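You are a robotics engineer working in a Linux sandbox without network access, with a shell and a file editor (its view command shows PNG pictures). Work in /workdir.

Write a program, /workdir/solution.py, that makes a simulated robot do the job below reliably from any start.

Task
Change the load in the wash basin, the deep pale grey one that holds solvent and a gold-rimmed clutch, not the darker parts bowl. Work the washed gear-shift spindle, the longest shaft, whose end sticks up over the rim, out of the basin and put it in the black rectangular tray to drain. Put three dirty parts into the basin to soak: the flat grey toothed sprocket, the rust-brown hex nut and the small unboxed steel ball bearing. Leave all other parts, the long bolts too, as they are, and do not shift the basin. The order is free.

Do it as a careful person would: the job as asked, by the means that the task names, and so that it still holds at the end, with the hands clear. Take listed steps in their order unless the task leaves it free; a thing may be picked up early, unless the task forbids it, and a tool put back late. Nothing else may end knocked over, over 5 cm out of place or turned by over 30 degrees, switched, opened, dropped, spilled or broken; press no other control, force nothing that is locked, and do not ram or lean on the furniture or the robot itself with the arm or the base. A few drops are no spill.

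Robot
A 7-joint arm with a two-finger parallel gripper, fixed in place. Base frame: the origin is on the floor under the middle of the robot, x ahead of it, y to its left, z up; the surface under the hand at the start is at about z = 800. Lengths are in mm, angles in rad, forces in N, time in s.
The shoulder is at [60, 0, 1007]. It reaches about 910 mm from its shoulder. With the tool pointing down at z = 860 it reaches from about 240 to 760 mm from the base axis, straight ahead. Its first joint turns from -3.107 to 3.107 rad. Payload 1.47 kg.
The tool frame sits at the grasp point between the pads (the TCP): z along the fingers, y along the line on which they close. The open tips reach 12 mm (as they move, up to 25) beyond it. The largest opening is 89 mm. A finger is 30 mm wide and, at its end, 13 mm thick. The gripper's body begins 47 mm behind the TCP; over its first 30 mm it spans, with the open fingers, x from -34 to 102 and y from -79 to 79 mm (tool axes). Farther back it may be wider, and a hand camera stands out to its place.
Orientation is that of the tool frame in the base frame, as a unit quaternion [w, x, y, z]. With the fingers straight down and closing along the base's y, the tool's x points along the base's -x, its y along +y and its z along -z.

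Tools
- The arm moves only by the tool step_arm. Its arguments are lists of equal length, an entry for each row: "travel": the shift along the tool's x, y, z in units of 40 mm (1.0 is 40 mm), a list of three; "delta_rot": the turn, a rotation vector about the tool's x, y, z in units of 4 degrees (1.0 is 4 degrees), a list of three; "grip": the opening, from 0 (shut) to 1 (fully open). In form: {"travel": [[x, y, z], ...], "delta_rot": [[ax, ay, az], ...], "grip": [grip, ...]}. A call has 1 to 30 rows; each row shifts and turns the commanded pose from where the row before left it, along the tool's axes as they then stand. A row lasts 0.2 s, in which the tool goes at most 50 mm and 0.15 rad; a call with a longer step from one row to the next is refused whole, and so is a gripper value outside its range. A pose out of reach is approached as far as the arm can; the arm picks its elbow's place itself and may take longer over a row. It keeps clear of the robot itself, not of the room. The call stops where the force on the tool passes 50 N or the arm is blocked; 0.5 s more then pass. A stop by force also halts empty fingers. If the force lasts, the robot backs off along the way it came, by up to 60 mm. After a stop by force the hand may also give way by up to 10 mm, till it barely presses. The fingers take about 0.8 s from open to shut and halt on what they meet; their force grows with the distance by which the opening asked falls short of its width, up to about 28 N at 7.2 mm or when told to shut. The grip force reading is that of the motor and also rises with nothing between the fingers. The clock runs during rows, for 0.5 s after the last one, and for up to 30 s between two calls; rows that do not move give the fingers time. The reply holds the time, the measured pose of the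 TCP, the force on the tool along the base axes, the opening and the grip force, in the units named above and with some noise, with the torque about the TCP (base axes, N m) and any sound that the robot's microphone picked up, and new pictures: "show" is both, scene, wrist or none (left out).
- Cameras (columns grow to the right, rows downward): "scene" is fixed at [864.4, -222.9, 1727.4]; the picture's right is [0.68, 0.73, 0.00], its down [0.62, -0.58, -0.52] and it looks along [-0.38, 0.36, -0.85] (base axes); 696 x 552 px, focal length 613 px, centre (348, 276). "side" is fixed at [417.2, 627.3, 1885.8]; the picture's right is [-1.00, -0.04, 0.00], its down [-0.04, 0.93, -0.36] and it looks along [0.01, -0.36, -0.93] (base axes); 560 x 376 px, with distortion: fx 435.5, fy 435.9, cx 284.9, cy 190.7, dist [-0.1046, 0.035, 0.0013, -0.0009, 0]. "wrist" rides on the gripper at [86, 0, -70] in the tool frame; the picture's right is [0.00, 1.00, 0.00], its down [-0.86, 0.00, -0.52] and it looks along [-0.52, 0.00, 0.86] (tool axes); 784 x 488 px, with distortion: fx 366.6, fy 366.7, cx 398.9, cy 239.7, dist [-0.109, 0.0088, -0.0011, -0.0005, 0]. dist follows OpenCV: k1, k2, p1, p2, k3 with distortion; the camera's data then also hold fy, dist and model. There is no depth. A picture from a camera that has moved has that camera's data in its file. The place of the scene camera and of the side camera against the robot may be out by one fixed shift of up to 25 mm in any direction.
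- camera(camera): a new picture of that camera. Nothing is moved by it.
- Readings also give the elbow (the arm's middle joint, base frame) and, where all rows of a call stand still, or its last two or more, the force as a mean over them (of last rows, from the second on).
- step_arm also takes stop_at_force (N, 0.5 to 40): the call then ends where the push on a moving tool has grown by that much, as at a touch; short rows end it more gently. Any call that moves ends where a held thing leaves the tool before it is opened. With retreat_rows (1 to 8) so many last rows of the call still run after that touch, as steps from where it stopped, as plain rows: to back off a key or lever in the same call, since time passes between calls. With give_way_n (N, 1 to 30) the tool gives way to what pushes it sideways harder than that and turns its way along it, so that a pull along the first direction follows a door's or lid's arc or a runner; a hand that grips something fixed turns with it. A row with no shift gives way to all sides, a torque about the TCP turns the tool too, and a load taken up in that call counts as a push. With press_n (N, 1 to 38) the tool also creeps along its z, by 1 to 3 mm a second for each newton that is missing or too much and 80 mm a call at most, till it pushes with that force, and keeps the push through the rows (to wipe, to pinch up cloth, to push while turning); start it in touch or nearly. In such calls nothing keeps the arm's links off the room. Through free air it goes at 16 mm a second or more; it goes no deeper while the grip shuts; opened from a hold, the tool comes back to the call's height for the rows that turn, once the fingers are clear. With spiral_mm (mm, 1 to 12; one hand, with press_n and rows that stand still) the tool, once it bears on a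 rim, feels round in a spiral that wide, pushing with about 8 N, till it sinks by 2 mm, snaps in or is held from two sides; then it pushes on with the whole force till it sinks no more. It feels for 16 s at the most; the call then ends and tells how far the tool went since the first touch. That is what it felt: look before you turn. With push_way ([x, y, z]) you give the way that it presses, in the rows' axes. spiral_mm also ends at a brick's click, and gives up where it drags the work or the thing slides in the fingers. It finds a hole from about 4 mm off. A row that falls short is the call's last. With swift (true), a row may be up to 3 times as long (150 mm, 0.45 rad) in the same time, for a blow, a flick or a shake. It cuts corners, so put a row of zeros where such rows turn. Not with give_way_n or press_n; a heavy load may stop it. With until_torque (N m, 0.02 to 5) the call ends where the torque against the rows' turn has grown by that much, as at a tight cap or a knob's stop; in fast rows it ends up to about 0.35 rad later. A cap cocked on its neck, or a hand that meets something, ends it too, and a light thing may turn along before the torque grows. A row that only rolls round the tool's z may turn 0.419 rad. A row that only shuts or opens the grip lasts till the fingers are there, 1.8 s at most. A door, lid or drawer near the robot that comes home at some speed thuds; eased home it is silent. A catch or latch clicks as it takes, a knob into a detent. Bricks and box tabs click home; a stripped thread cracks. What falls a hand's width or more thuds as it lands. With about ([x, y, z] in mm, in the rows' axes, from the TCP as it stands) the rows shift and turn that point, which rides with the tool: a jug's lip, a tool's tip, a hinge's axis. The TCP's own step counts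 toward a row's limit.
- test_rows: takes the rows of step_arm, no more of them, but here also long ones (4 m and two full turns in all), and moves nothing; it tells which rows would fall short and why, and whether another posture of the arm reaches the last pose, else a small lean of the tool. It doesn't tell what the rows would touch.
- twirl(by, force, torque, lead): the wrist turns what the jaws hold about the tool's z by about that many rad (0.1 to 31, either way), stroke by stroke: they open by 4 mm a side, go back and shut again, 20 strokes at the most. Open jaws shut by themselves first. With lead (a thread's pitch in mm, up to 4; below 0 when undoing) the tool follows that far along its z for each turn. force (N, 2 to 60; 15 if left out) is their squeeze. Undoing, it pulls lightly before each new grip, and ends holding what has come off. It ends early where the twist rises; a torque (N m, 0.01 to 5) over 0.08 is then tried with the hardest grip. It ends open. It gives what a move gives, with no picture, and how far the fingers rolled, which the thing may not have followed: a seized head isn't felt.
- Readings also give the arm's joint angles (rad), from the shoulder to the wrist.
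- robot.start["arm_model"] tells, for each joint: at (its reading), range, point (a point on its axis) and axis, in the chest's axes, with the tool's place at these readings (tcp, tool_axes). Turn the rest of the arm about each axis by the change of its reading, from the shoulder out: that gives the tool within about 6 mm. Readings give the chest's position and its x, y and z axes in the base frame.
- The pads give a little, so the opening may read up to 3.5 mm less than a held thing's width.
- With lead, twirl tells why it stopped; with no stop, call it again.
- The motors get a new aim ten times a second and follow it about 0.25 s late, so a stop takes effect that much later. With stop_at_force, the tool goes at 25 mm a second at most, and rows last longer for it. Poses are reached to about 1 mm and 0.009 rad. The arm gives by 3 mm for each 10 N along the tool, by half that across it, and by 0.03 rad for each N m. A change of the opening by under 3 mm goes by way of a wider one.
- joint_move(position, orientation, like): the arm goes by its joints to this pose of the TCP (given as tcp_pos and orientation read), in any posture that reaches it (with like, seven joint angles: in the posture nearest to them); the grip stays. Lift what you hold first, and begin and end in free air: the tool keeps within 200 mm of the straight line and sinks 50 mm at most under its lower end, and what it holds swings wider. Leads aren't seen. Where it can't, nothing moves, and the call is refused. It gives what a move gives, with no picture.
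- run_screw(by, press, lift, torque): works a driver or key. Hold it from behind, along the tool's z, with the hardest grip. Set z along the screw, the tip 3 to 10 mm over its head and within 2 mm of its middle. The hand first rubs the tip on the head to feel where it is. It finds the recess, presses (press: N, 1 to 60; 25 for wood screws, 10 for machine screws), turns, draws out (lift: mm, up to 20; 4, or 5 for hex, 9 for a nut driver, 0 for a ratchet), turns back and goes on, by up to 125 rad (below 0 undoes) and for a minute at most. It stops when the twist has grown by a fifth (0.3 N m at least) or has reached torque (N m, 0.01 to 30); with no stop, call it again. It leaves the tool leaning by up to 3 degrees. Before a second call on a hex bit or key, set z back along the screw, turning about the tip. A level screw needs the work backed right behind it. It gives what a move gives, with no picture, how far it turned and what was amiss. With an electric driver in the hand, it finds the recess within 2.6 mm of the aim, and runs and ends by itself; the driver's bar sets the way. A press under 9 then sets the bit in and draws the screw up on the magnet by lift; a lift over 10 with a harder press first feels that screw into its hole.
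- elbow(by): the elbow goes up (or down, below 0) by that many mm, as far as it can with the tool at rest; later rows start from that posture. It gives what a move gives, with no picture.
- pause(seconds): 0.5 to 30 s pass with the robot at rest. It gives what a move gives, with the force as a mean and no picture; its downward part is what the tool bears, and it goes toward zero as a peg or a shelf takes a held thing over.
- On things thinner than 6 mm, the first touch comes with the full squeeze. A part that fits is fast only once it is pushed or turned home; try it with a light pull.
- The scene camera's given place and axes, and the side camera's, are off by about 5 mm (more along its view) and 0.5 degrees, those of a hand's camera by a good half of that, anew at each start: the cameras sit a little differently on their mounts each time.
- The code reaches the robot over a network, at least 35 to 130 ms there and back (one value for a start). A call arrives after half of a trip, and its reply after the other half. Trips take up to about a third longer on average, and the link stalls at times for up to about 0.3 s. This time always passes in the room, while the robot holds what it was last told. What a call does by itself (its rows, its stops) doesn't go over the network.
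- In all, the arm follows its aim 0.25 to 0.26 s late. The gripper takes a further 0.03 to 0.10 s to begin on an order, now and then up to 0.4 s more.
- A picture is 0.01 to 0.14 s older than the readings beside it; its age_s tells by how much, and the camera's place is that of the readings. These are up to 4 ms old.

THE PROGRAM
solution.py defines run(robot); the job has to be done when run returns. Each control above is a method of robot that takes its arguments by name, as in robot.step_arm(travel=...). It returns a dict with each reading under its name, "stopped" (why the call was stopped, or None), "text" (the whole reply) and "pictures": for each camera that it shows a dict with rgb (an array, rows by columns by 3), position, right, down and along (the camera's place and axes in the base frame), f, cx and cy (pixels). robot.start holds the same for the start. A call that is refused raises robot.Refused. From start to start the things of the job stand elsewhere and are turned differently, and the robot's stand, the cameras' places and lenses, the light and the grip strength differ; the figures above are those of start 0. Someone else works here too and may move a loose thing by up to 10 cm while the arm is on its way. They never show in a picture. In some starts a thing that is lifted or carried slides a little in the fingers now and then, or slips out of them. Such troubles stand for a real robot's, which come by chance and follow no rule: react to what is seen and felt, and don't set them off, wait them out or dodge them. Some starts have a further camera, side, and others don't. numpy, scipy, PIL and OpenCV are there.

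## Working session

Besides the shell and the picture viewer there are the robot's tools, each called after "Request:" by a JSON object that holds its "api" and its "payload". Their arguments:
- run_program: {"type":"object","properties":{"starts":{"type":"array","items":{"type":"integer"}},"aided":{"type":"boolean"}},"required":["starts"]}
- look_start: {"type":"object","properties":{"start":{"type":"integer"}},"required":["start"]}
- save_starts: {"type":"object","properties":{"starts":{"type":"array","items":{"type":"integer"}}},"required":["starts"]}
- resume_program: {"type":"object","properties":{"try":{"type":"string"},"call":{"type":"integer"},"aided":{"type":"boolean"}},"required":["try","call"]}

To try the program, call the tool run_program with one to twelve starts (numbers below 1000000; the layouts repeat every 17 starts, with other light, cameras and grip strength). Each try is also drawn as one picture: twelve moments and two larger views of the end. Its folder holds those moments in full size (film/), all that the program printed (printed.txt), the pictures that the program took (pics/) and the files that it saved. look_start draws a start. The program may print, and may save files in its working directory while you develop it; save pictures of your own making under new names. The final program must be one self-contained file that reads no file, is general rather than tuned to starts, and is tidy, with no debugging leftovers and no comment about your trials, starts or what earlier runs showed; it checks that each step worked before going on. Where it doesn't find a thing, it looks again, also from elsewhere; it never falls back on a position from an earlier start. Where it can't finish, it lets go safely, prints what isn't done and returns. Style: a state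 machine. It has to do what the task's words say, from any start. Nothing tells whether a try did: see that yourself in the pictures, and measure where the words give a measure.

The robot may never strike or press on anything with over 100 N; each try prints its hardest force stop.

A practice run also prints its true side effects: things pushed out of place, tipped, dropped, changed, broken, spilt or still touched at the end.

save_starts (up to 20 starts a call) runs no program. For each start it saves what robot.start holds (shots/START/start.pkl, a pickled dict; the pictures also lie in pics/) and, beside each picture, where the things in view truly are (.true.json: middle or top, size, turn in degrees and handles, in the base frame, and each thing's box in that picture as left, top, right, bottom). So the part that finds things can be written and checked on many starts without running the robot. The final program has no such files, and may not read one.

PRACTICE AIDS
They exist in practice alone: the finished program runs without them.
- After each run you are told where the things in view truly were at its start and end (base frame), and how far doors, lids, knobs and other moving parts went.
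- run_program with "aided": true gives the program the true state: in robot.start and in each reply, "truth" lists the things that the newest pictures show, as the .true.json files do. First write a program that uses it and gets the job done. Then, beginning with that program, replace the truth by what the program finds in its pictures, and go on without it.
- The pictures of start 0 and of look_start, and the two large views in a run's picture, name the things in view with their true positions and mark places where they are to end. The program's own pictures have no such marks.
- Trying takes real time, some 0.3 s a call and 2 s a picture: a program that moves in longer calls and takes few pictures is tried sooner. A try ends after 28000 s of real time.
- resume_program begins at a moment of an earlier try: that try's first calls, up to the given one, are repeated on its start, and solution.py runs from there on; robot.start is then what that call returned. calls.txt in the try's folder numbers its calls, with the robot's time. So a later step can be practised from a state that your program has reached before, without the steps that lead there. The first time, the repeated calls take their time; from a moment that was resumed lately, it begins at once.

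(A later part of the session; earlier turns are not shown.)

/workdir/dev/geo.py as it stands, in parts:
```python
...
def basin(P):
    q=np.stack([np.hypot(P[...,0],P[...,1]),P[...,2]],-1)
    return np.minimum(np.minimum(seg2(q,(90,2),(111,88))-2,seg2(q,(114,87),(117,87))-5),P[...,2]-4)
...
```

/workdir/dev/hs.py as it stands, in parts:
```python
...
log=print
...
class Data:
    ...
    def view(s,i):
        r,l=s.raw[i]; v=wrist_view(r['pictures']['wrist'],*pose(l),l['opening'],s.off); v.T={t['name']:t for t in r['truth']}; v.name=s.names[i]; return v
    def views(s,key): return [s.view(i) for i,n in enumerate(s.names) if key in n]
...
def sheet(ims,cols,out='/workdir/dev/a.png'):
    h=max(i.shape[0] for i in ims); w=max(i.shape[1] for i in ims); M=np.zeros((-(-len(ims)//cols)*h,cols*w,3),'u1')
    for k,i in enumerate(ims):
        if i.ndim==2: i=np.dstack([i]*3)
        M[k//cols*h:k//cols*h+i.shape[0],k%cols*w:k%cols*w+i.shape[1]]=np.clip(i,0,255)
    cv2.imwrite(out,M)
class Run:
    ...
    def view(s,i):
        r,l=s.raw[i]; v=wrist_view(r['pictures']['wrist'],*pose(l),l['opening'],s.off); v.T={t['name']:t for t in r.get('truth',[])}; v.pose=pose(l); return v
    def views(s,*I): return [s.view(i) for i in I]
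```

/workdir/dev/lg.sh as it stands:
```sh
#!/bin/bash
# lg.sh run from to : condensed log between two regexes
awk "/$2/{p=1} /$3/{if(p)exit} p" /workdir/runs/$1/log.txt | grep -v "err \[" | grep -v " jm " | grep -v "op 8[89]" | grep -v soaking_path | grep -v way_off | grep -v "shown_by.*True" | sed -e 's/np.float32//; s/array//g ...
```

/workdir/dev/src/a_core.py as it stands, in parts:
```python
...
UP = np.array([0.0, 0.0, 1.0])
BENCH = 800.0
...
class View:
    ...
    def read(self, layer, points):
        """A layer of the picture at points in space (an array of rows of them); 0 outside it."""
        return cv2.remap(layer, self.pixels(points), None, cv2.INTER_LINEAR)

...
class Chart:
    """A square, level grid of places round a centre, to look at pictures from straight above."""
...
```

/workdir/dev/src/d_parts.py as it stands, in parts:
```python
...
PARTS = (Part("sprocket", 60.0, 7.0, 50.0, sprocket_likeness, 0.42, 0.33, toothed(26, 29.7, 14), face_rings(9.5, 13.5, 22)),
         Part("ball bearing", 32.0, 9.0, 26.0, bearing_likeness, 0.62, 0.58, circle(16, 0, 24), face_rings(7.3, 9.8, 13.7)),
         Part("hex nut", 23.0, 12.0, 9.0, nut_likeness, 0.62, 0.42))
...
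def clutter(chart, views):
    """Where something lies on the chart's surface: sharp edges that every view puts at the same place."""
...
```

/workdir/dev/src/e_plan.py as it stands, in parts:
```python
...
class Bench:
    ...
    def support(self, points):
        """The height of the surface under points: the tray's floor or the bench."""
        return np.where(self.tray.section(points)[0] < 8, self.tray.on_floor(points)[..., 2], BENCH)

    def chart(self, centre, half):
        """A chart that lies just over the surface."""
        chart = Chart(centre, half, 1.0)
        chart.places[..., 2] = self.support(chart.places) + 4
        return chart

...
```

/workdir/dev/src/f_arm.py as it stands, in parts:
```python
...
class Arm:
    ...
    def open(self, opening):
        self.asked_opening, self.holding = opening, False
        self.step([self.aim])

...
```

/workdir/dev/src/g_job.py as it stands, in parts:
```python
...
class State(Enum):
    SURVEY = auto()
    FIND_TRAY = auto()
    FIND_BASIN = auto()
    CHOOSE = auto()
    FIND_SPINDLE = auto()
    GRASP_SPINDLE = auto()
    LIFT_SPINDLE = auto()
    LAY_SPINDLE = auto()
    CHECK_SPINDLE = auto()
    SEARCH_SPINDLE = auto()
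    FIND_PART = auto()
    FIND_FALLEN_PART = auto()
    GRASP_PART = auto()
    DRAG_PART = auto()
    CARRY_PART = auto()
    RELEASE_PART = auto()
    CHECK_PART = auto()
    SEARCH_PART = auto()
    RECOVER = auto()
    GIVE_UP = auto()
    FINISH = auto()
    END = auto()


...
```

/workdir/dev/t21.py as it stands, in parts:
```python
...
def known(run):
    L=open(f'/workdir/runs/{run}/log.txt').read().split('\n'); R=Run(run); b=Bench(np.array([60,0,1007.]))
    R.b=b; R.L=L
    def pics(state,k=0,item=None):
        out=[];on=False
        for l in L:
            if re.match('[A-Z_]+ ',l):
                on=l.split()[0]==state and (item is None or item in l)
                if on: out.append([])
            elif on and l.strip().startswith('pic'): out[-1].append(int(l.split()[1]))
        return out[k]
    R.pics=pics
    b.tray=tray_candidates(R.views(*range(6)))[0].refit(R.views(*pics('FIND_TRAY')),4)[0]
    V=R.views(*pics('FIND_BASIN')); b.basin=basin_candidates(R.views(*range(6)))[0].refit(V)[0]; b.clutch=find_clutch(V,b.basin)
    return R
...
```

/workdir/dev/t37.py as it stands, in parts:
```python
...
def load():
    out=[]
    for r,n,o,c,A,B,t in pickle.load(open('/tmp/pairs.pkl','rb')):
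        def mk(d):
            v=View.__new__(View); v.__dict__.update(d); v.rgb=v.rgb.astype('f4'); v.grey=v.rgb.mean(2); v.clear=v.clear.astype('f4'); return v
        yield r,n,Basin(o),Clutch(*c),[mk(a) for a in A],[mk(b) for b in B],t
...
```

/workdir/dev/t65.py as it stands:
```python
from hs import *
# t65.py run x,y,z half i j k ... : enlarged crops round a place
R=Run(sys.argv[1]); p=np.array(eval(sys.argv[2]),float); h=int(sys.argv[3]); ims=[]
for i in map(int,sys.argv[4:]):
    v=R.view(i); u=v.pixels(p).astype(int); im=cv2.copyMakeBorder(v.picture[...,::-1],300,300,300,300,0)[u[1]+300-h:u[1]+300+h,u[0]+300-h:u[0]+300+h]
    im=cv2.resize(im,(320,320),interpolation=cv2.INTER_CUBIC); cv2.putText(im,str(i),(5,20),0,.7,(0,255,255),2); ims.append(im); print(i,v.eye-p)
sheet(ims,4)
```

View /workdir/start0/pics/000_scene.png

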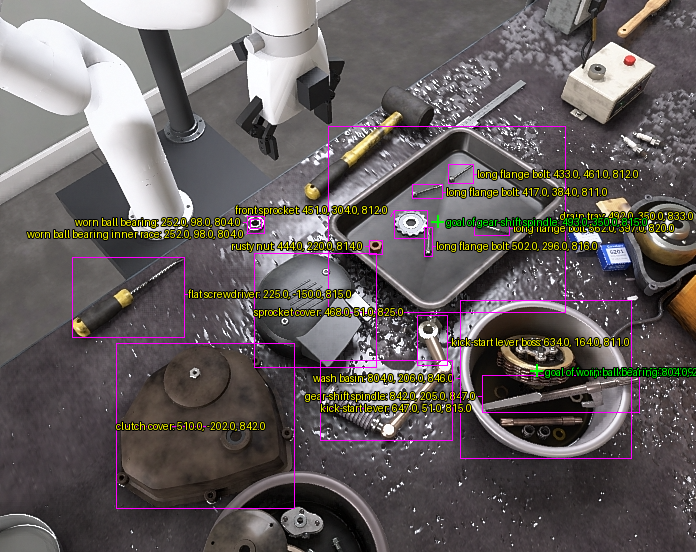

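```bash
cd /workdir/dev; for s in 110 113; do echo "== $s"; ./lg.sh 024_start$s "GRASP_PART.*ball" "GIVE_UP" 200 | grep -v "step[0-9]* \|g5 \|g3 " | sed -e 's/ball bearing//; s/dtype=float32//g' | tail -n +7 | head -75; done
```

```text
== 110
 pic 52 TRUE worn  [654.0, 180.0, 815.0] 171.0 134
 pic 53 pic 54 newcomer [2.6] (([700.81, 265.32, 836. ]), (0.03435955)) 
FIND_PART 507.6 
 pic 55 pic 56 locate_part [11.0] ((0.4519992), ([651.28, 179.29, 811.5 ])) 
SEARCH_PART 515.6 
 pic 57 pic 58 pic 59 pic 60 pic 61 part_leads [7.5] [] 
 changed_spots [0.2] [([653.2, 181.2, 815. ]), ([1109.2, -58.8, 815. ]), ([341.2, 75.2, 815. ])] 
FIND_PART 544.6 
FIND_FALLEN_PART 544.6 
 pic 62 pic 63 pic 64 pic 65 fallen_part [9.8] (0.5138605806325285, ([652.87, 178.84, 813.68]), ([-0.3 , -0.65, 0.7 ])) 
GRASP_PART 570.7 
 rim_grasp [0.9] 39.0 [650.34 171.14 827.4 ] [ 0.05 0.16 -0.98] [ 0.95 -0.31 0. ] 9.6 14.0
FIND_PART 602.4 
 pic 67 pic 68 locate_part [10.7] ((0.40108258), ([651.37, 226.84, 809. ])) 
FIND_FALLEN_PART 611.4 
 pic 69 pic 70 pic 71 pic 72 fallen_part [10.0] (0.5225736947767654, ([652.9 , 178.91, 813.96]), ([-0.32, -0.63, 0.7 ])) 
GRASP_PART 639.6 
 rim_grasp [0.9] 39.0 [646.43 170.69 826.89] [ 0.06 0.08 -0.99] [ 0.79 -0.62 0. ] 3.5 14.0
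FIND_PART 668.7 
 pic 74 pic 75 locate_part [10.9] ((0.40273356), ([649.97, 229.58, 814. ])) 
FIND_FALLEN_PART 675.1 
 pic 76 pic 77 pic 78 pic 79 fallen_part [9.1] (0.49560959804647464, ([652.69, 178.77, 813.87]), ([-0.29, -0.65, 0.7 ])) 
GRASP_PART 703.8 
 rim_grasp [0.9] 39.0 [648.48 166. 826.79] [ 0.03 0.1 -0.99] [ 0.95 -0.31 0. ] 7.5 14.0
FIND_PART 733.8 
 pic 81 pic 82 locate_part [11.2] ((0.46256936), ([650.68, 227.84, 807.5 ])) 
FIND_FALLEN_PART 742.7 
 pic 83 pic 84 pic 85 pic 86 fallen_part [10.0] (0.554852113072629, ([652.86, 178.9 , 813.55]), ([-0.3 , -0.65, 0.7 ])) 
DRAG_PART 776.7 
 part_drag [0.2] [656.98 184.66 851.31] [ 0. 0. -1.] [ -9.06 -33.81 0. ] 18.8
 . 345 step11g2.5 797.9 [656.6, 184.0, 851.8] F [0.3, -1.1, 1.1] op 0.0  STOP 7: guard
FIND_PART 802.5 
 pic 88 TRUE worn  [648.0, 168.0, 805.0] 179.0 179
 pic 89 locate_part [11.2] ((0.84720194), ([648.36, 166.9 , 809. ])) 
GRASP_PART 810.9 
 rim_grasp [0.5] 43.0 [650.44 165.97 827.27] [ 0.31 -0.14 -0.94] [-0.41 -0.91 0. ] 9.0 6.0
FIND_PART 841.0 
 pic 91 pic 92 locate_part [10.7] ((0.8724713), ([647.86, 166.9 , 809. ])) 
GRASP_PART 847.3 
 rim_grasp [0.5] 43.0 [654.4 165.25 825.81] [ 0.17 -0.04 -0.98] [-0.24 -0.97 0. ] 7.7 6.0
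FIND_PART 877.4 
 pic 94 pic 95 locate_part [10.3] ((0.8409143), ([647.86, 167.4 , 809. ])) 
GRASP_PART 883.9 
 rim_grasp [2.5] 39.0 [645.18 156.73 823.99] [ 0. 0. -1.] [-0.97 0.24 0. ] 11.3 6.0
 . 385 step9g2.5 917.0 [644.3, 156.5, 830.3] F [-0.1, -1.1, 0.3] op 39.4  STOP 3: guard
== 113
 pic 76 TRUE worn  [636.0, -65.0, 804.0] -23.0 0
 pic 77 pic 78 newcomer [2.6] (([941.32, 173.41, 812. ]), (0.016259532)) 
FIND_PART 606.5 
 pic 79 pic 80 locate_part [11.1] ((0.31634963), ([622.6 , 151.25, 817.5 ])) 
SEARCH_PART 615.8 
 pic 81 pic 82 pic 83 pic 84 pic 85 part_leads [7.0] [([636.52, -63.62, 813. ])] 
 changed_spots [0.2] [([635.1, -60.1, 815. ]), ([359.1, 11.9, 815. ])] 
FIND_PART 647.7 
 pic 86 pic 87 locate_part [11.1] ((0.8665316), ([636.36, -64.79, 808. ])) 
GRASP_PART 662.8 
 rim_grasp [0.5] 43.0 [637.64 -68.58 823.56] [ 0. 0. -1.] [-0.95 -0.32 0. ] 153.6 5.0
 . 322 step9g2.5 695.1 [637.3, -68.4, 823.6] F [0.1, -1.1, 1.0] op 43.0  STOP 8: guard
CARRY_PART 697.9 
FIND_PART 700.2 
 pic 89 TRUE worn  [638.0, -89.0, 804.0] 95.0 0
 pic 90 locate_part [9.8] ((0.8758495), ([638.58, -88.15, 808. ])) 
GRASP_PART 708.3 
 rim_grasp [0.6] 39.0 [643.01 -81.49 823.99] [ 0. 0. -1.] [ 0.83 -0.55 0. ] 121.1 5.0
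 . 338 step9g2.5 739.0 [642.5, -81.4, 824.3] F [-0.5, -0.3, 1.1] op 38.5  STOP 8: guard
CARRY_PART 741.8 
FIND_PART 743.9 
 pic 92 TRUE worn  [632.0, -84.0, 804.0] 91.0 0
 pic 93 locate_part [10.7] ((0.8822284), ([632.08, -83.65, 809. ])) 
GRASP_PART 751.9 
 rim_grasp [0.4] 39.0 [637.04 -77.37 823.99] [ 0. 0. -1.] [ 0.78 -0.62 0. ] 121.8 6.0
FIND_PART 782.5 
 pic 95 pic 96 locate_part [10.5] ((0.84788936), ([632.08, -84.15, 809. ])) 
GRASP_PART 789.8 
 rim_grasp [0.4] 43.0 [638.65 -92.97 823.56] [ 0. 0. -1.] [-0.8 -0.6 0. ] 161.9 6.0
FIND_PART 816.9 
 pic 98 pic 99 locate_part [10.9] ((0.8379132), ([631.74, -84.33, 808. ])) 
GRASP_PART 823.4 
 rim_grasp [0.5] 43.0 [623.83 -83.17 823.56] [ 0. 0. -1.] [-0.15 -0.99 0. ] 162.4 5.0
FIND_PART 850.6 
 pic 101 pic 102 locate_part [10.8] ((0.8782387), ([632.24, -83.83, 809. ])) 
DRAG_PART 856.5 
 part_drag [0.2] [632.24 -83.83 833.26] [ 0. 0. -1.] [35. 0. 0.] 164.8
 . 390 step11g2.5 877.5 [632.5, -83.5, 841.3] F [-0.4, 1.0, 0.3] op 0.0  STOP 3: guard
FIND_PART 879.1 
 pic 104 pic 105 locate_part [11.1] ((0.8327803), ([632.24, -83.83, 809. ])) 
GRASP_PART 884.8 
 rim_grasp [0.5] 43.0 [638.81 -92.65 823.56] [ 0. 0. -1.] [-0.8 -0.6 0. ] 161.5 6.0
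```

```bash
cd /workdir/dev; ./lg.sh 024_start110 "GRASP_PART 570" "FIND_PART" 200; ./lg.sh 024_start110 "GRASP_PART 810" "FIND_PART" 200;  ./lg.sh 024_start113 "GRASP_PART 662" "FIND_PART" 200; ./lg.sh 024_start113 "GRASP_PART 751" "FIND_PART" 200; python t65.py 024_start110 653,179,812 70 62 63 65 66 88 89 90 96; cp a.png b.png; python t65.py 024_start113 634,-75,808 70 86 87 88 89 92 93 94 97; python - <<'EOF'
import cv2,numpy as np
cv2.imwrite('/workdir/dev/a.png',np.vstack([cv2.imread('/workdir/dev/b.png'),cv2.imread('/workdir/dev/a.png')]))
EOF
```

```text
GRASP_PART 570.7 ball bearing
 rim_grasp [0.9] 39.0 [650.34 171.14 827.4 ] [ 0.05 0.16 -0.98] [ 0.95 -0.31 0. ] 9.6 14.0
 . 262 step13 594.6 [647.0, 159.8, 926.3] F [-0.2, 0.1, 1.5] op 38.2  
 . 263 step7g5 596.6 [646.5, 159.3, 894.8] F [0.6, 0.5, 0.1] op 38.2  
 pic 66 . 266 step13g3 600.9 [649.5, 168.6, 843.1] F [-0.8, 0.3, 1.7] op 38.2  STOP 13: guard
 . 267 step4 602.4 [646.0, 160.2, 895.9] F [0.3, -0.8, 0.8] op 38.2  
GRASP_PART 810.9 ball bearing
 rim_grasp [0.5] 43.0 [650.44 165.97 827.27] [ 0.31 -0.14 -0.94] [-0.41 -0.91 0. ] 9.0 6.0
 . 356 step9 833.5 [628.2, 176.4, 927.5] F [0.0, 0.1, -1.1] op 42.5  
 . 357 step8g5 835.7 [629.2, 175.0, 892.7] F [0.2, -0.6, -0.2] op 42.5  
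 pic 90 . 360 step13g3 839.6 [643.8, 169.2, 848.1] F [0.6, 0.4, 0.8] op 42.5  STOP 12: guard
 . 361 step4 841.0 [627.4, 175.8, 892.6] F [0.2, 0.5, -0.8] op 42.5  
GRASP_PART 662.8 ball bearing
 rim_grasp [0.5] 43.0 [637.64 -68.58 823.56] [ 0. 0. -1.] [-0.95 -0.32 0. ] 153.6 5.0
 . 317 step13 686.6 [637.7, -68.2, 923.8] F [0.4, 0.0, -0.4] op 43.0  
 . 318 step7g5 688.6 [637.7, -68.6, 893.7] F [-0.4, -0.6, 0.4] op 43.0  
 pic 88 . 321 step13g3 692.9 [637.1, -68.6, 831.5] F [0.7, -0.5, 0.6] op 43.0  
 . 322 step9g2.5 695.1 [637.3, -68.4, 823.6] F [0.1, -1.1, 1.0] op 43.0  STOP 8: guard
 . 323 step1 695.9 [637.1, -68.4, 824.0] F [0.7, 0.4, -0.9] op 43.0  
 . 324 step1 697.1 [637.5, -68.4, 824.9] F [-0.2, 0.0, 0.9] op 31.9  
 . 325 step1 697.9 [637.5, -68.4, 824.9] F [-0.1, 0.5, -0.1] op 31.9  
CARRY_PART 697.9 ball bearing
 . 326 step6 700.2 [637.8, -69.0, 939.1] F [-0.3, -0.1, -0.7] op 0.0  STOP 6: the held thing left the tool; the commanded pose is 
GRASP_PART 751.9 ball bearing
 rim_grasp [0.4] 39.0 [637.04 -77.37 823.99] [ 0. 0. -1.] [ 0.78 -0.62 0. ] 121.8 6.0
 . 349 step13 774.7 [636.6, -77.3, 925.2] F [-0.8, -0.7, -0.3] op 38.9  
 . 350 step7g5 776.7 [636.7, -77.1, 893.6] F [1.3, -0.7, 0.5] op 38.9  
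 pic 94 . 353 step13g3 781.1 [637.2, -76.9, 840.3] F [0.5, 0.5, 0.7] op 38.9  STOP 13: guard
 . 354 step4 782.5 [636.8, -76.8, 893.6] F [0.3, -1.2, -0.8] op 38.9  
62 [-96.28 102.49 237.91]
63 [ 46.91  51.02 227.53]
65 [-103.54 -109.03  239.6 ]
66 [ 18.73  47.14 168.37]
88 [ 52.19  65.77 227.46]
89 [ 81.19 -29.43 227.26]
90 [ 24.37 -26.42 176.66]
96 [ -30.97 -102.07  152.99]
86 [ 89.21  19.77 226.44]
87 [ 37.97 -64.78 226.91]
88 [ 33.2  -73.52 151.76]
89 [ 78.28  53.47 227.23]
92 [ 60.1   57.02 227.11]
93 [ 86.57 -38.62 227.04]
94 [ 56.37  66.67 151.46]
97 [ 57.79 -85.19 151.76]
```

View /workdir/dev/a.png

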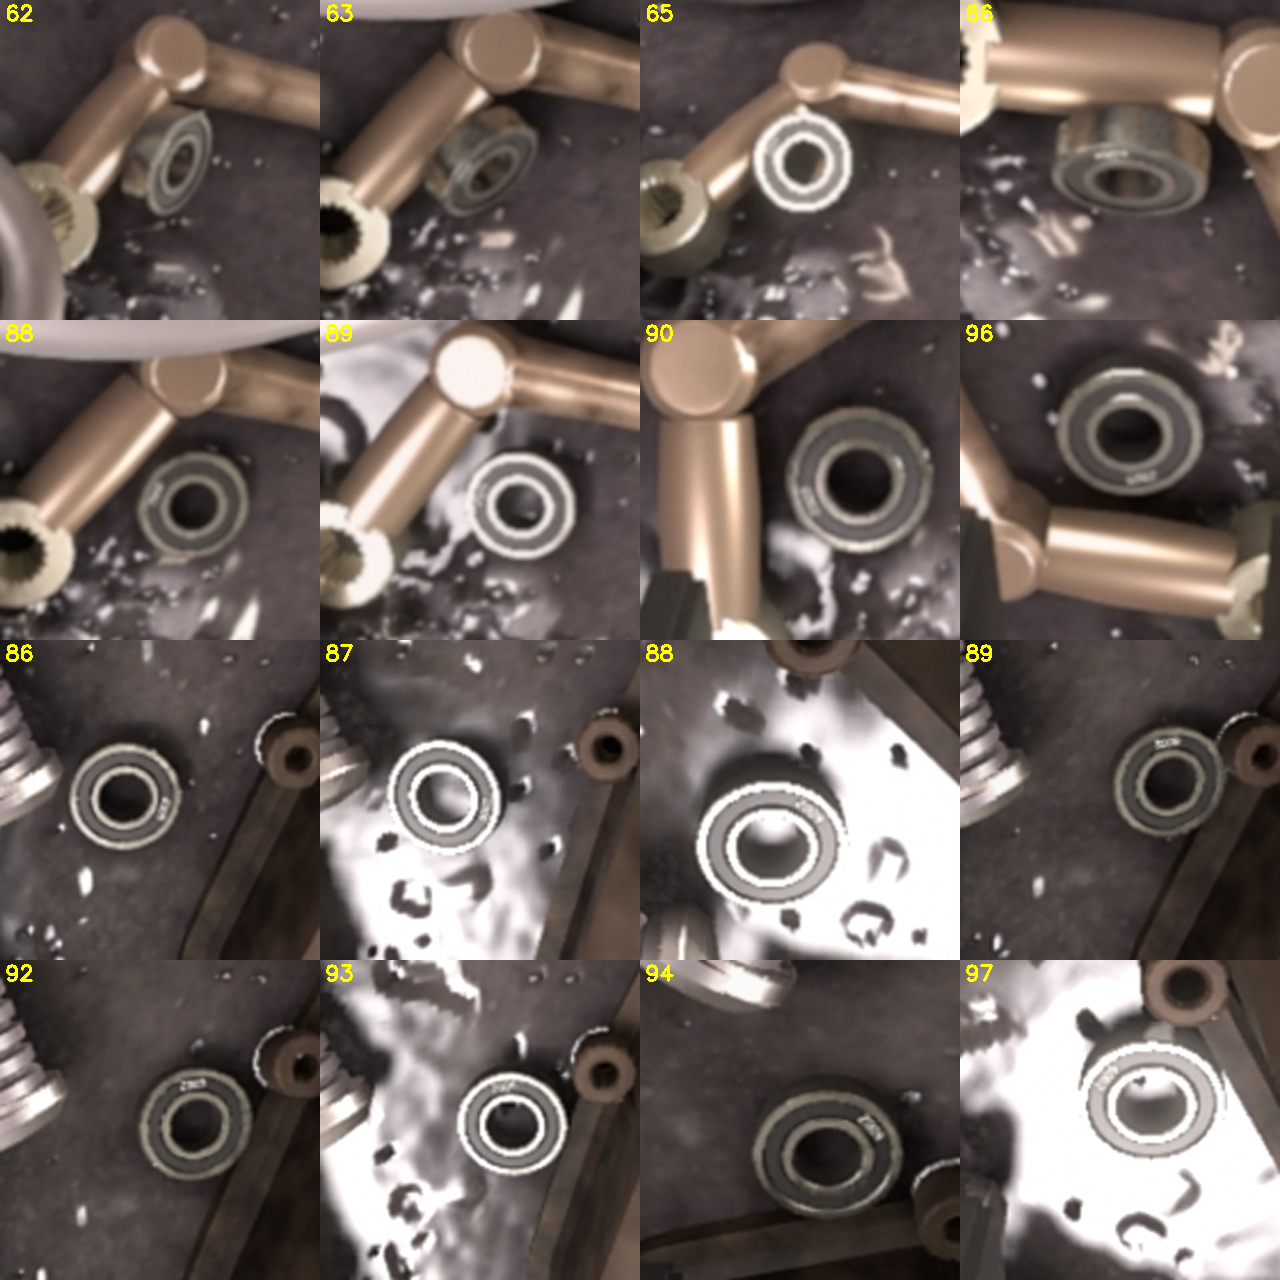

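```bash
cd /workdir/dev; ./lg.sh 024_start111 "GRASP_PART.*ball" "SURVEY" 200 | grep -v "step" | sed -e 's/ball bearing//; s/dtype=float32//g' | tail -n +5 | head -24; python t65.py 024_start111 421,220,816 60 $(./lg.sh 024_start111 "FIND_FALLEN" "SURVEY" | grep fallen_part | grep -o "pic [0-9]*" | cut -d' ' -f2 | head -8)
```

```text
FIND_PART 419.4 
 pic 47 TRUE worn  [421.0, 221.0, 816.0] 151.0 90
 pic 48 locate_part [11.7] ((0.34165448), ([458.77, 202.61, 807.5 ])) 
SEARCH_PART 426.4 
 pic 49 pic 50 pic 51 pic 52 pic 53 part_leads [7.5] [] 
 changed_spots [0.2] [([227.9, 77.2, 815. ]), ([901.9, 279.2, 815. ])] 
FIND_PART 462.2 
FIND_FALLEN_PART 462.2 
 pic 54 pic 55 pic 56 pic 57 fallen_part [9.9] (0.13177923160240268, ([207.33, 88.1 , 816.74]), ([-0.66, -0.17, 0.73])) 
SEARCH_PART 489.5 
 pic 58 pic 59 pic 60 pic 61 pic 62 part_leads [7.5] [] 
 changed_spots [0.2] [([465.9, 351.2, 815. ]), ([901.9, 323.2, 815. ]), ([569.9, 565.2, 815. ]), ([565.9, 329.2, 815. ])] 
FIND_PART 523.7 
FIND_FALLEN_PART 523.7 
 pic 63 pic 64 pic 65 pic 66 fallen_part [10.1] (0.07973653539754151, ([488.88, 337.65, 815.83]), ([0.17, 0.07, 0.98])) 
 pic 67 pic 68 pic 69 pic 70 fallen_part [9.2] (0.12496528911610441, ([590.18, 566.09, 848.92]), ([ 0.4 , -0.77, 0.5 ])) 
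 pic 71 pic 72 pic 73 pic 74 fallen_part [10.0] (0.10999623326309177, ([579.18, 327.25, 827.25]), ([-0.53, 0.1 , 0.84])) 
SEARCH_PART 603.4 
54 [-108.57 -255.35  212.04]
55 [-166.92 -127.73  223.03]
56 [-207.09    7.48  212.76]
57 [-58.28 -77.82 212.49]
63 [167.08  66.36 223.04]
64 [ 14.61  68.81 233.38]
65 [-88.9  181.11 233.72]
66 [105.14 269.88 223.85]
```

View /workdir/dev/a.png

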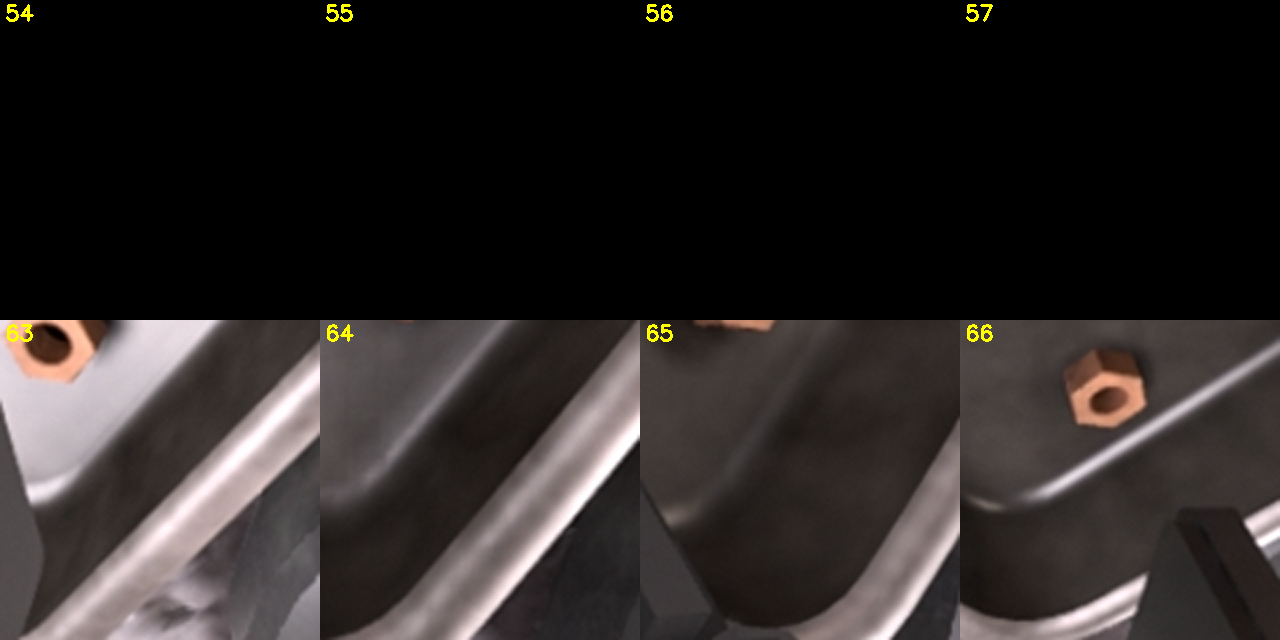

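```bash
cd /workdir/dev; cat > t67.py <<'EOF'
from t21 import *
# collects (bench, views, centre, part, overviews' colours) before each part grasp
cases=[]
for d in sorted(glob.glob('/workdir/runs/02[234]_start*')):
    run=os.path.basename(d); R=known(run); pics=[]; last=None; seen=[]
    ch=Chart(np.array([520,0,BENCH]),450,4); 
    cols=np.vstack([v.read(v.rgb,ch.places)[v.read(v.clear,ch.places)>0.99] for v in R.views(*range(6))])
    for l in R.L:
        if l.strip().startswith('pic'): pics.append(int(l.split()[1]))
        m=re.search(r'(locate_part|fallen_part).*?array\(\[(.*?)\]',l)
        if m: last=(m.group(1),np.array([float(x) for x in m.group(2).split(',')]),pics[-2:] if m.group(1)=='locate_part' else pics[-4:])
        if l.startswith(('GRASP_PART','DRAG_PART')):
            part=[k for k,p in enumerate(PARTS) if p.name in l][0]
            if any(np.linalg.norm(last[1]-s)<8 for s in seen): continue
            seen.append(last[1]); V=R.views(*last[2])
            for v in V: v.clear=v.clear.astype('u1')
            cases.append(dict(run=run,kind=last[0],c=last[1],V=V,part=part,b=R.b,col=np.median(cols,0),pics=last[2]))
pickle.dump(cases,open('part_cases.pkl','wb')); print(len(cases))
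for k,c in enumerate(cases):
    if c['b'].support(c['c'])==BENCH: print(k,c['run'],c['part'],c['c'].round(),c['col'],end=' | ')
EOF
python t67.py
```

```text
121
1 022_start102 0 [643. 243. 806.] [87.09 79.79 80.7 ] | 2 022_start102 1 [250.  97. 809.] [87.09 79.79 80.7 ] | 3 022_start102 1 [689. 252. 815.] [87.09 79.79 80.7 ] | 6 022_start103 1 [316.  21. 809.] [97.66 86.36 83.52] | 7 022_start103 1 [255.  40. 809.] [97.66 86.36 83.52] | 12 022_start104 1 [215. 104. 808.] [89.19 81.47 81.2 ] | 17 022_start105 1 [221.  55. 808.] [93.53 83.2  80.81] | 18 022_start105 1 [610.  39. 809.] [93.53 83.2  80.81] | 24 022_start106 1 [320. 194. 809.] [85.18 75.02 72.97] | 25 022_start106 1 [361. 197. 816.] [85.18 75.02 72.97] | 27 022_start106 2 [690. 268. 812.] [85.18 75.02 72.97] | 30 022_start107 1 [310.  50. 809.] [94.69 86.   85.97] | 31 022_start107 1 [347.  94. 809.] [94.69 86.   85.97] | 37 022_start108 1 [222. 114. 809.] [95.75 84.41 83.53] | 38 022_start108 1 [272. 120. 809.] [95.75 84.41 83.53] | 43 022_start109 1 [243. 123. 809.] [90.83 82.   82.36] | 44 022_start109 1 [266. 127. 808.] [90.83 82.   82.36] | 46 022_start109 2 [694. 223. 812.] [90.83 82.   82.36] | 48 023_start47 1 [237.  86. 809.] [80.37 71.46 69.25] | 49 023_start47 1 [225. 153. 808.] [80.37 71.46 69.25] | 52 023_start48 1 [236.  74. 810.] [96.   90.56 92.86] | 53 023_start48 1 [294.  78. 809.] [96.   90.56 92.86] | 56 023_start49 1 [249. 119. 809.] [86.84 76.56 75.  ] | 57 023_start49 1 [244.  42. 808.] [86.84 76.56 75.  ] | 60 023_start50 1 [235.  76. 808.] [97.06 83.   79.19] | 63 023_start51 1 [251.  99. 809.] [78.12 75.73 77.19] | 66 023_start52 1 [317.  21. 809.] [94.04 83.65 82.67] | 69 023_start53 1 [215. 104. 809.] [102.97  91.45  89.16] | 72 023_start54 1 [220.  54. 809.] [89.15 83.62 86.31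] | 76 024_start110 1 [316.  59. 809.] [85.98 73.93 71.06] | 77 024_start110 1 [653. 179. 814.] [85.98 73.93 71.06] | 78 024_start110 1 [648. 167. 809.] [85.98 73.93 71.06] | 83 024_start111 1 [223.  79. 809.] [98.94 85.16 86.45] | 87 024_start112 1 [292. 154. 809.] [87.3  77.03 75.83] | 92 024_start113 1 [355.   5. 808.] [96.51 84.5  81.28] | 93 024_start113 1 [636. -65. 808.] [96.51 84.5  81.28] | 94 024_start113 1 [639. -88. 808.] [96.51 84.5  81.28] | 100 024_start114 1 [286. -45. 808.] [77.44 70.44 71.14] | 101 024_start114 1 [352.  -5. 809.] [77.44 70.44 71.14] | 104 024_start115 1 [237.  86. 810.] [88.66 79.85 79.48] | 111 024_start116 1 [233.  75. 808.] [80.43 73.36 71.5 ] | 112 024_start116 1 [378. 111. 809.] [80.43 73.36 71.5 ] | 117 024_start117 1 [248. 118. 809.] [94.75 83.   80.41] | 
```

```bash
cd /workdir/dev; cat > t68.py <<'EOF'
from hs import *
cases=pickle.load(open('part_cases.pkl','rb'))
def tinted(chart,V):
    T=[]
    for v in V:
        rgb=cv2.GaussianBlur(v.read(v.rgb,chart.places+8*UP),(0,0),1.0)
        t=(rgb[...,0]+rgb[...,1]-2*rgb[...,2])/(rgb.mean(2)+25)
        T.append(np.where(v.read(v.clear,chart.places)>0.99,t,np.nan))
    return np.array(T)
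ims=[]
for k in map(int,sys.argv[1:]):
    c=cases[k]; V=c['V']
    for v in V: v.clear=v.clear.astype('f4')
    ch=c['b'].chart(c['c'],75); im=V[0].read(V[0].rgb,ch.places)[...,::-1]; im=255*(im/255)**.7
    m=clutter(ch,V); T=tinted(ch,V); t=np.nan_to_num(np.nanmin(T,0)); ref=np.percentile(t,30)
    a=im.copy(); a[m]=a[m]*.4+[0,0,150]
    b=np.clip(128+400*(t-ref),0,255); b=np.dstack([b]*3); b[t-ref>0.13]*=[.3,1,.3]
    ims.append(cv2.resize(np.hstack([im,a,b])[::-1],None,fx=1.15,fy=1.15)); print(k,round(ref,2),end='; ')
sheet(ims,3)
EOF
python t68.py 1 3 18 25 27 31 46 77 78 93 94 101 112 49 57 87 0 4 5 8 9 2>/dev/null
```

```text
1 -0.03; 3 -0.04; 18 0.02; 25 0.0; 27 0.07; 31 -0.05; 46 0.01; 77 0.07; 78 0.09; 93 0.05; 94 0.08; 101 -0.06; 112 -0.03; 49 -0.01; 57 -0.02; 87 0.02; 0 -0.06; 4 -0.06; 5 0.03; 8 0.03; 9 0.03; 
```

View /workdir/dev/a.png

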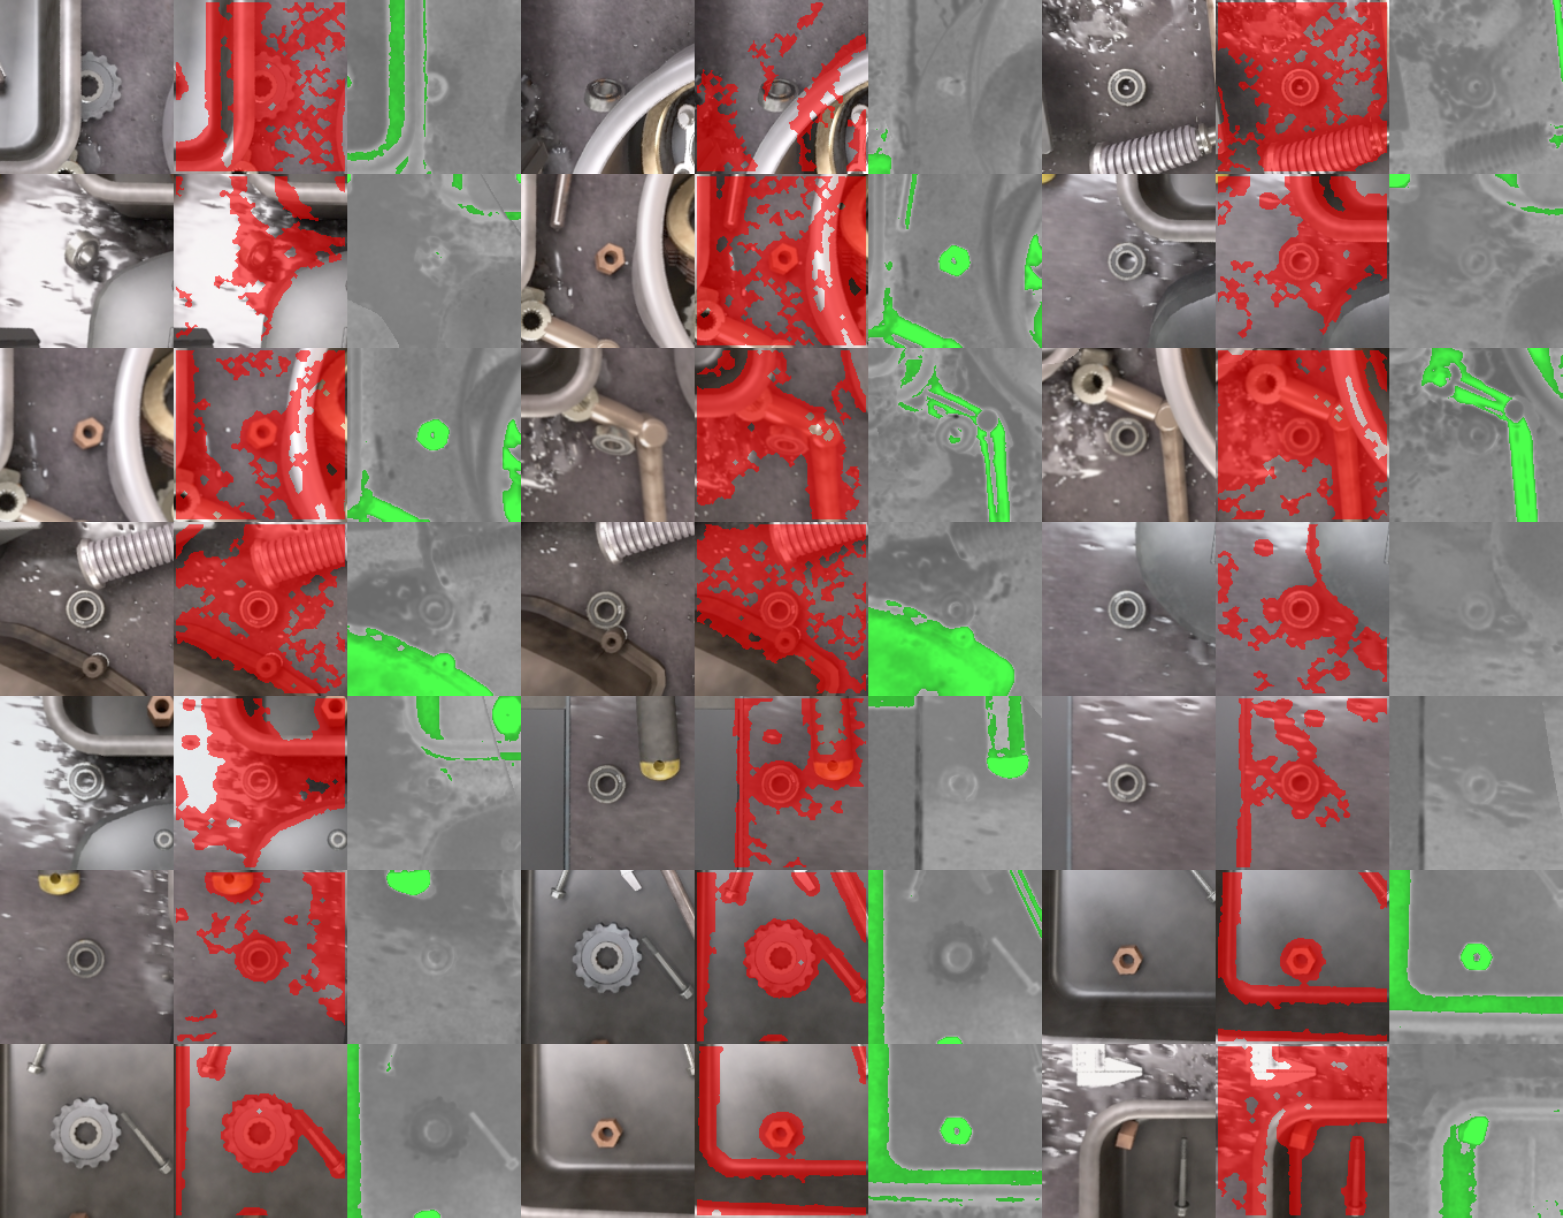

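```bash
cd /workdir/dev; cat > t68.py <<'EOF'
from hs import *
cases=pickle.load(open('part_cases.pkl','rb'))
def feats(chart,V,h):
    T=[]
    for v in V:
        rgb=cv2.GaussianBlur(v.read(v.rgb,chart.places+h*UP),(0,0),1.0); r,g,b=np.moveaxis(rgb,-1,0); m=rgb.mean(2)
        t=np.dstack([(r+g-2*b)/(m+25),(2*g-r-b)/(m+25),np.log(m+10)])
        T.append(np.where(v.read(v.clear,chart.places)[...,None]>0.99,t,np.nan))
    return np.array(T)
ims=[]
for k in map(int,sys.argv[1:]):
    c=cases[k]; V=c['V']
    for v in V: v.clear=v.clear.astype('f4')
    ch=c['b'].chart(c['c'],75); im=V[0].read(V[0].rgb,ch.places)[...,::-1]; im=255*(im/255)**.7
    T=np.nan_to_num(np.nanmin(feats(ch,V,8),0)); near=np.linalg.norm((ch.places-c['c'])[...,:2],axis=-1)<60
    ref=np.percentile(T[near],30,axis=0); D=T-ref
    a=np.dstack([np.clip(100+800*D[...,1],0,255)]*3); a[D[...,1]>0.07]*=[.3,1,.3]
    b=np.dstack([np.clip(100+120*D[...,2],0,255)]*3); b[D[...,2]>0.55]*=[.3,1,.3]
    ims.append(cv2.resize(np.hstack([im,a,b])[::-1],None,fx=1.15,fy=1.15)); print(k,ref,end='; ')
sheet(ims,3)
EOF
python t68.py 1 3 18 25 27 31 46 77 78 93 94 101 112 49 57 87 38 44 2>/dev/null
```

```text
1 [-0.03 -0.12  4.22]; 3 [-0.04 -0.13  3.82]; 18 [ 0.01 -0.1   4.26]; 25 [ 0.   -0.11  3.91]; 27 [ 0.06 -0.13  4.24]; 31 [-0.05 -0.11  4.5 ]; 46 [ 0.01 -0.13  4.3 ]; 77 [ 0.06 -0.12  4.13]; 78 [ 0.08 -0.11  4.36]; 93 [ 0.04 -0.09  4.12]; 94 [ 0.06 -0.08  3.87]; 101 [-0.06 -0.11  4.45]; 112 [-0.03 -0.04  4.09]; 49 [-0.  -0.1  4.3]; 57 [-0.02 -0.13  4.46]; 87 [ 0.01 -0.11  4.36]; 38 [ 0.03 -0.13  4.52]; 44 [-0.   -0.12  4.54]; 
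```

View /workdir/dev/a.png

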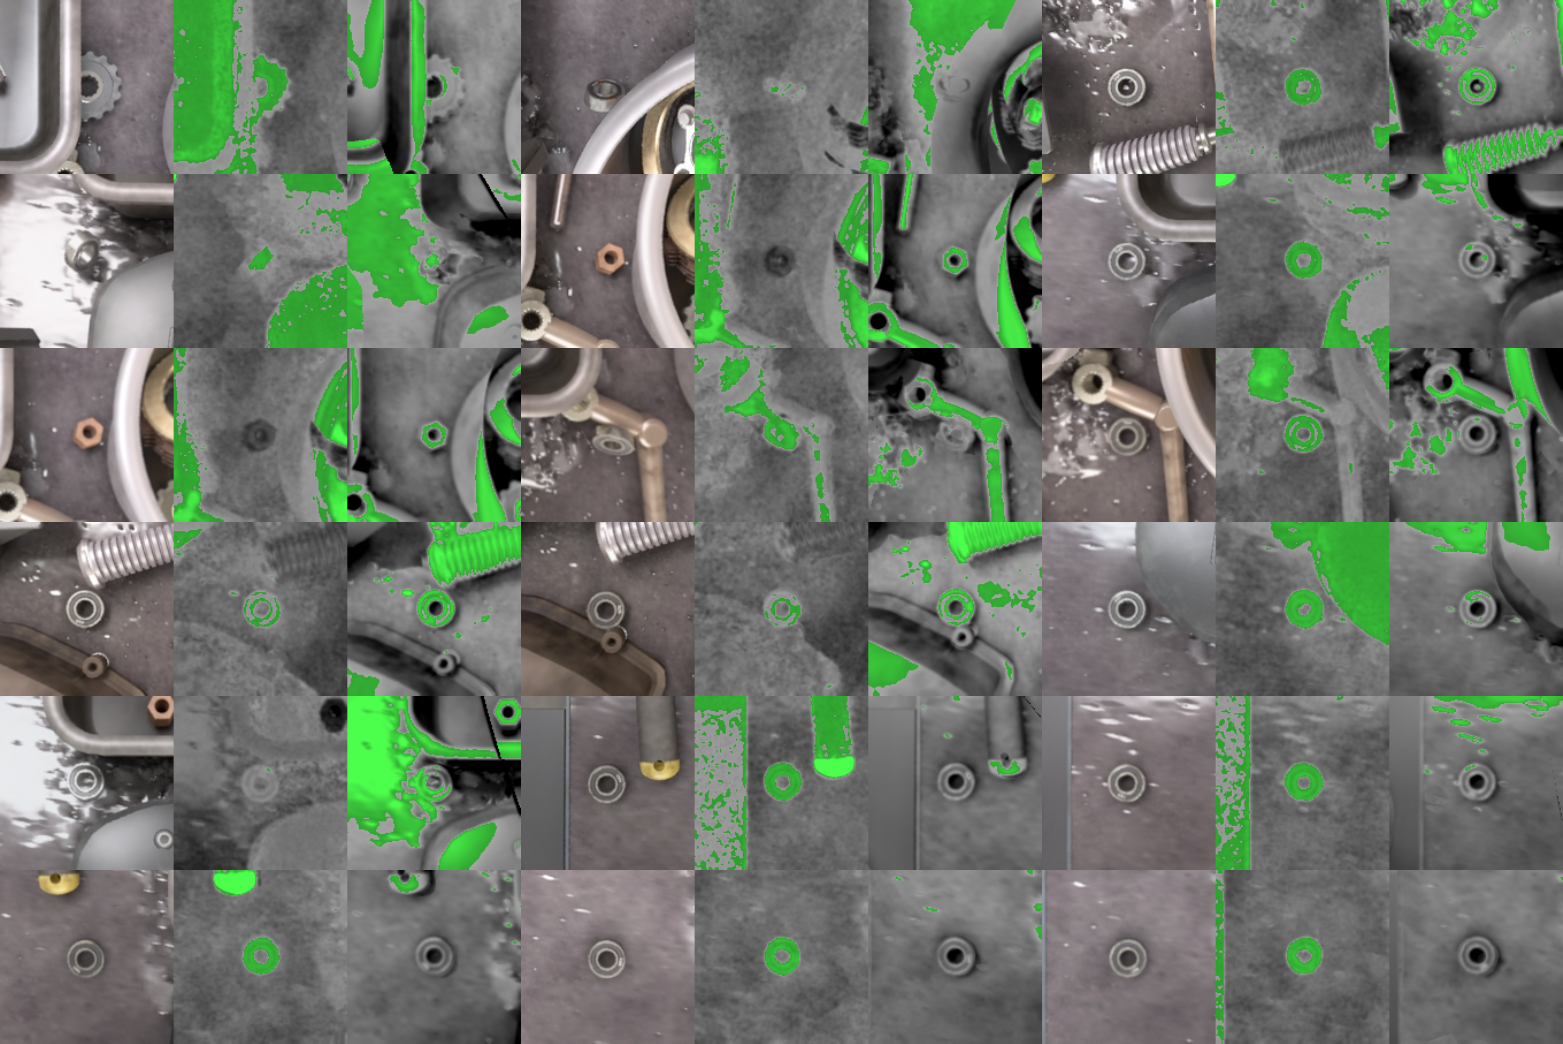

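```bash
cd /workdir/dev; cat > t69.py <<'EOF'
from t21 import *
run=sys.argv[1]; R=known(run); b=R.b.basin.origin+8*UP; ims=[]
I=[R.pics('FIND_BASIN',k) for k in range(sum(l.startswith('FIND_BASIN') for l in R.L))]+[R.pics('CHECK_PART',k) for k in range(sum(l.startswith('CHECK_PART') for l in R.L))]
for p in sorted(I):
    v=R.view(p[2]); c=Chart(b,100,0.5); im=v.read(v.rgb,c.places)[::-1,:,::-1]; im=(255*(im/255)**0.55).astype('u1').copy(); cv2.putText(im,str(p[2]),(5,20),0,.7,(0,255,255),2); ims.append(im)
sheet(ims[:8],4)
EOF
python t69.py 024_start113; python sumy.py 024 | grep 113 | cut -c1-260; grep -n "soaking_path" ../runs/024_start113/log.txt | head -3;  grep -A12 "FIND_SPINDLE 175" ../runs/024_start110/log.txt | cut -c1-260 | head -14
```

```text
024_start113 SURVEY G:spin SLIP@LAY_S[776.3,332.4,1007.9] G:spin f G:spr h62 SLIP@CARRY[696.6,226.8,946.2] f SEARCH_PART f FALLEN G:spr h80 SLIP@CARRY[633.9,262.3,949.1] f SEARCH_PART f FALLEN G:spr h80 f G:bal h65 SLIP@CARRY[679.1,113.9,951.3] f SEARCH_PART f
196:    soaking_path [5.9] array([-36.11, -57.07,  62.05]) [ 0.22  0.14 -0.97] 7
309:    soaking_path [5.5] array([-43.06, -70.9 ,  79.58]) [ 0.27 -0.21 -0.94] 6
396:    soaking_path [5.7] array([-42.66, -70.54,  80.5 ]) [ 0.29 -0.17 -0.94] 6
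FIND_SPINDLE 175.4 spindle
      . 78 step10 178.4 [669.5, 431.5, 1064.6] F [-0.5, 0.5, 0.6] op 88.7 j3 -0.084  out of reach, approached as far as the arm can: row 9 (row 9: the arm is stretched; short by 10.0 mm and 0.07 rad)
RECOVER 178.4 spindle
      . 79 step5g10 179.8 [665.6, 429.4, 1075.2] F [0.3, -0.2, 0.1] op 88.7 j3 -0.098  out of reach, approached as far as the arm can: row 4 (row 4: the arm is stretched; short by 4.0 mm and 0.0 rad)
          err [0. 0. 0.] [0. 0. 0.]
RECOVER 179.8 spindle
      . 80 step5g10 181.6 [657.4, 425.3, 1094.6] F [-0.5, 0.5, -0.1] op 88.7 j3 -0.124 
          err [-1.4  -2.13  0.7 ] [ 0.05  0.27 -0.01]
CHOOSE 181.6 spindle
FIND_SPINDLE 181.6 spindle
      . 81 step6 183.4 [685.0, 341.0, 1067.3] F [0.6, -0.2, -0.1] op 88.7 j3 -0.244 
      . 82 jm 184.4 [684.0, 340.4, 1064.8] F [-0.3, 0.2, -0.4] op 88.7 j3 -0.098 
          err [-0.08 -0.31  0.02] [0.602, 0.414, -0.098, 1.44, -0.099, 0.733, 0.248]
```

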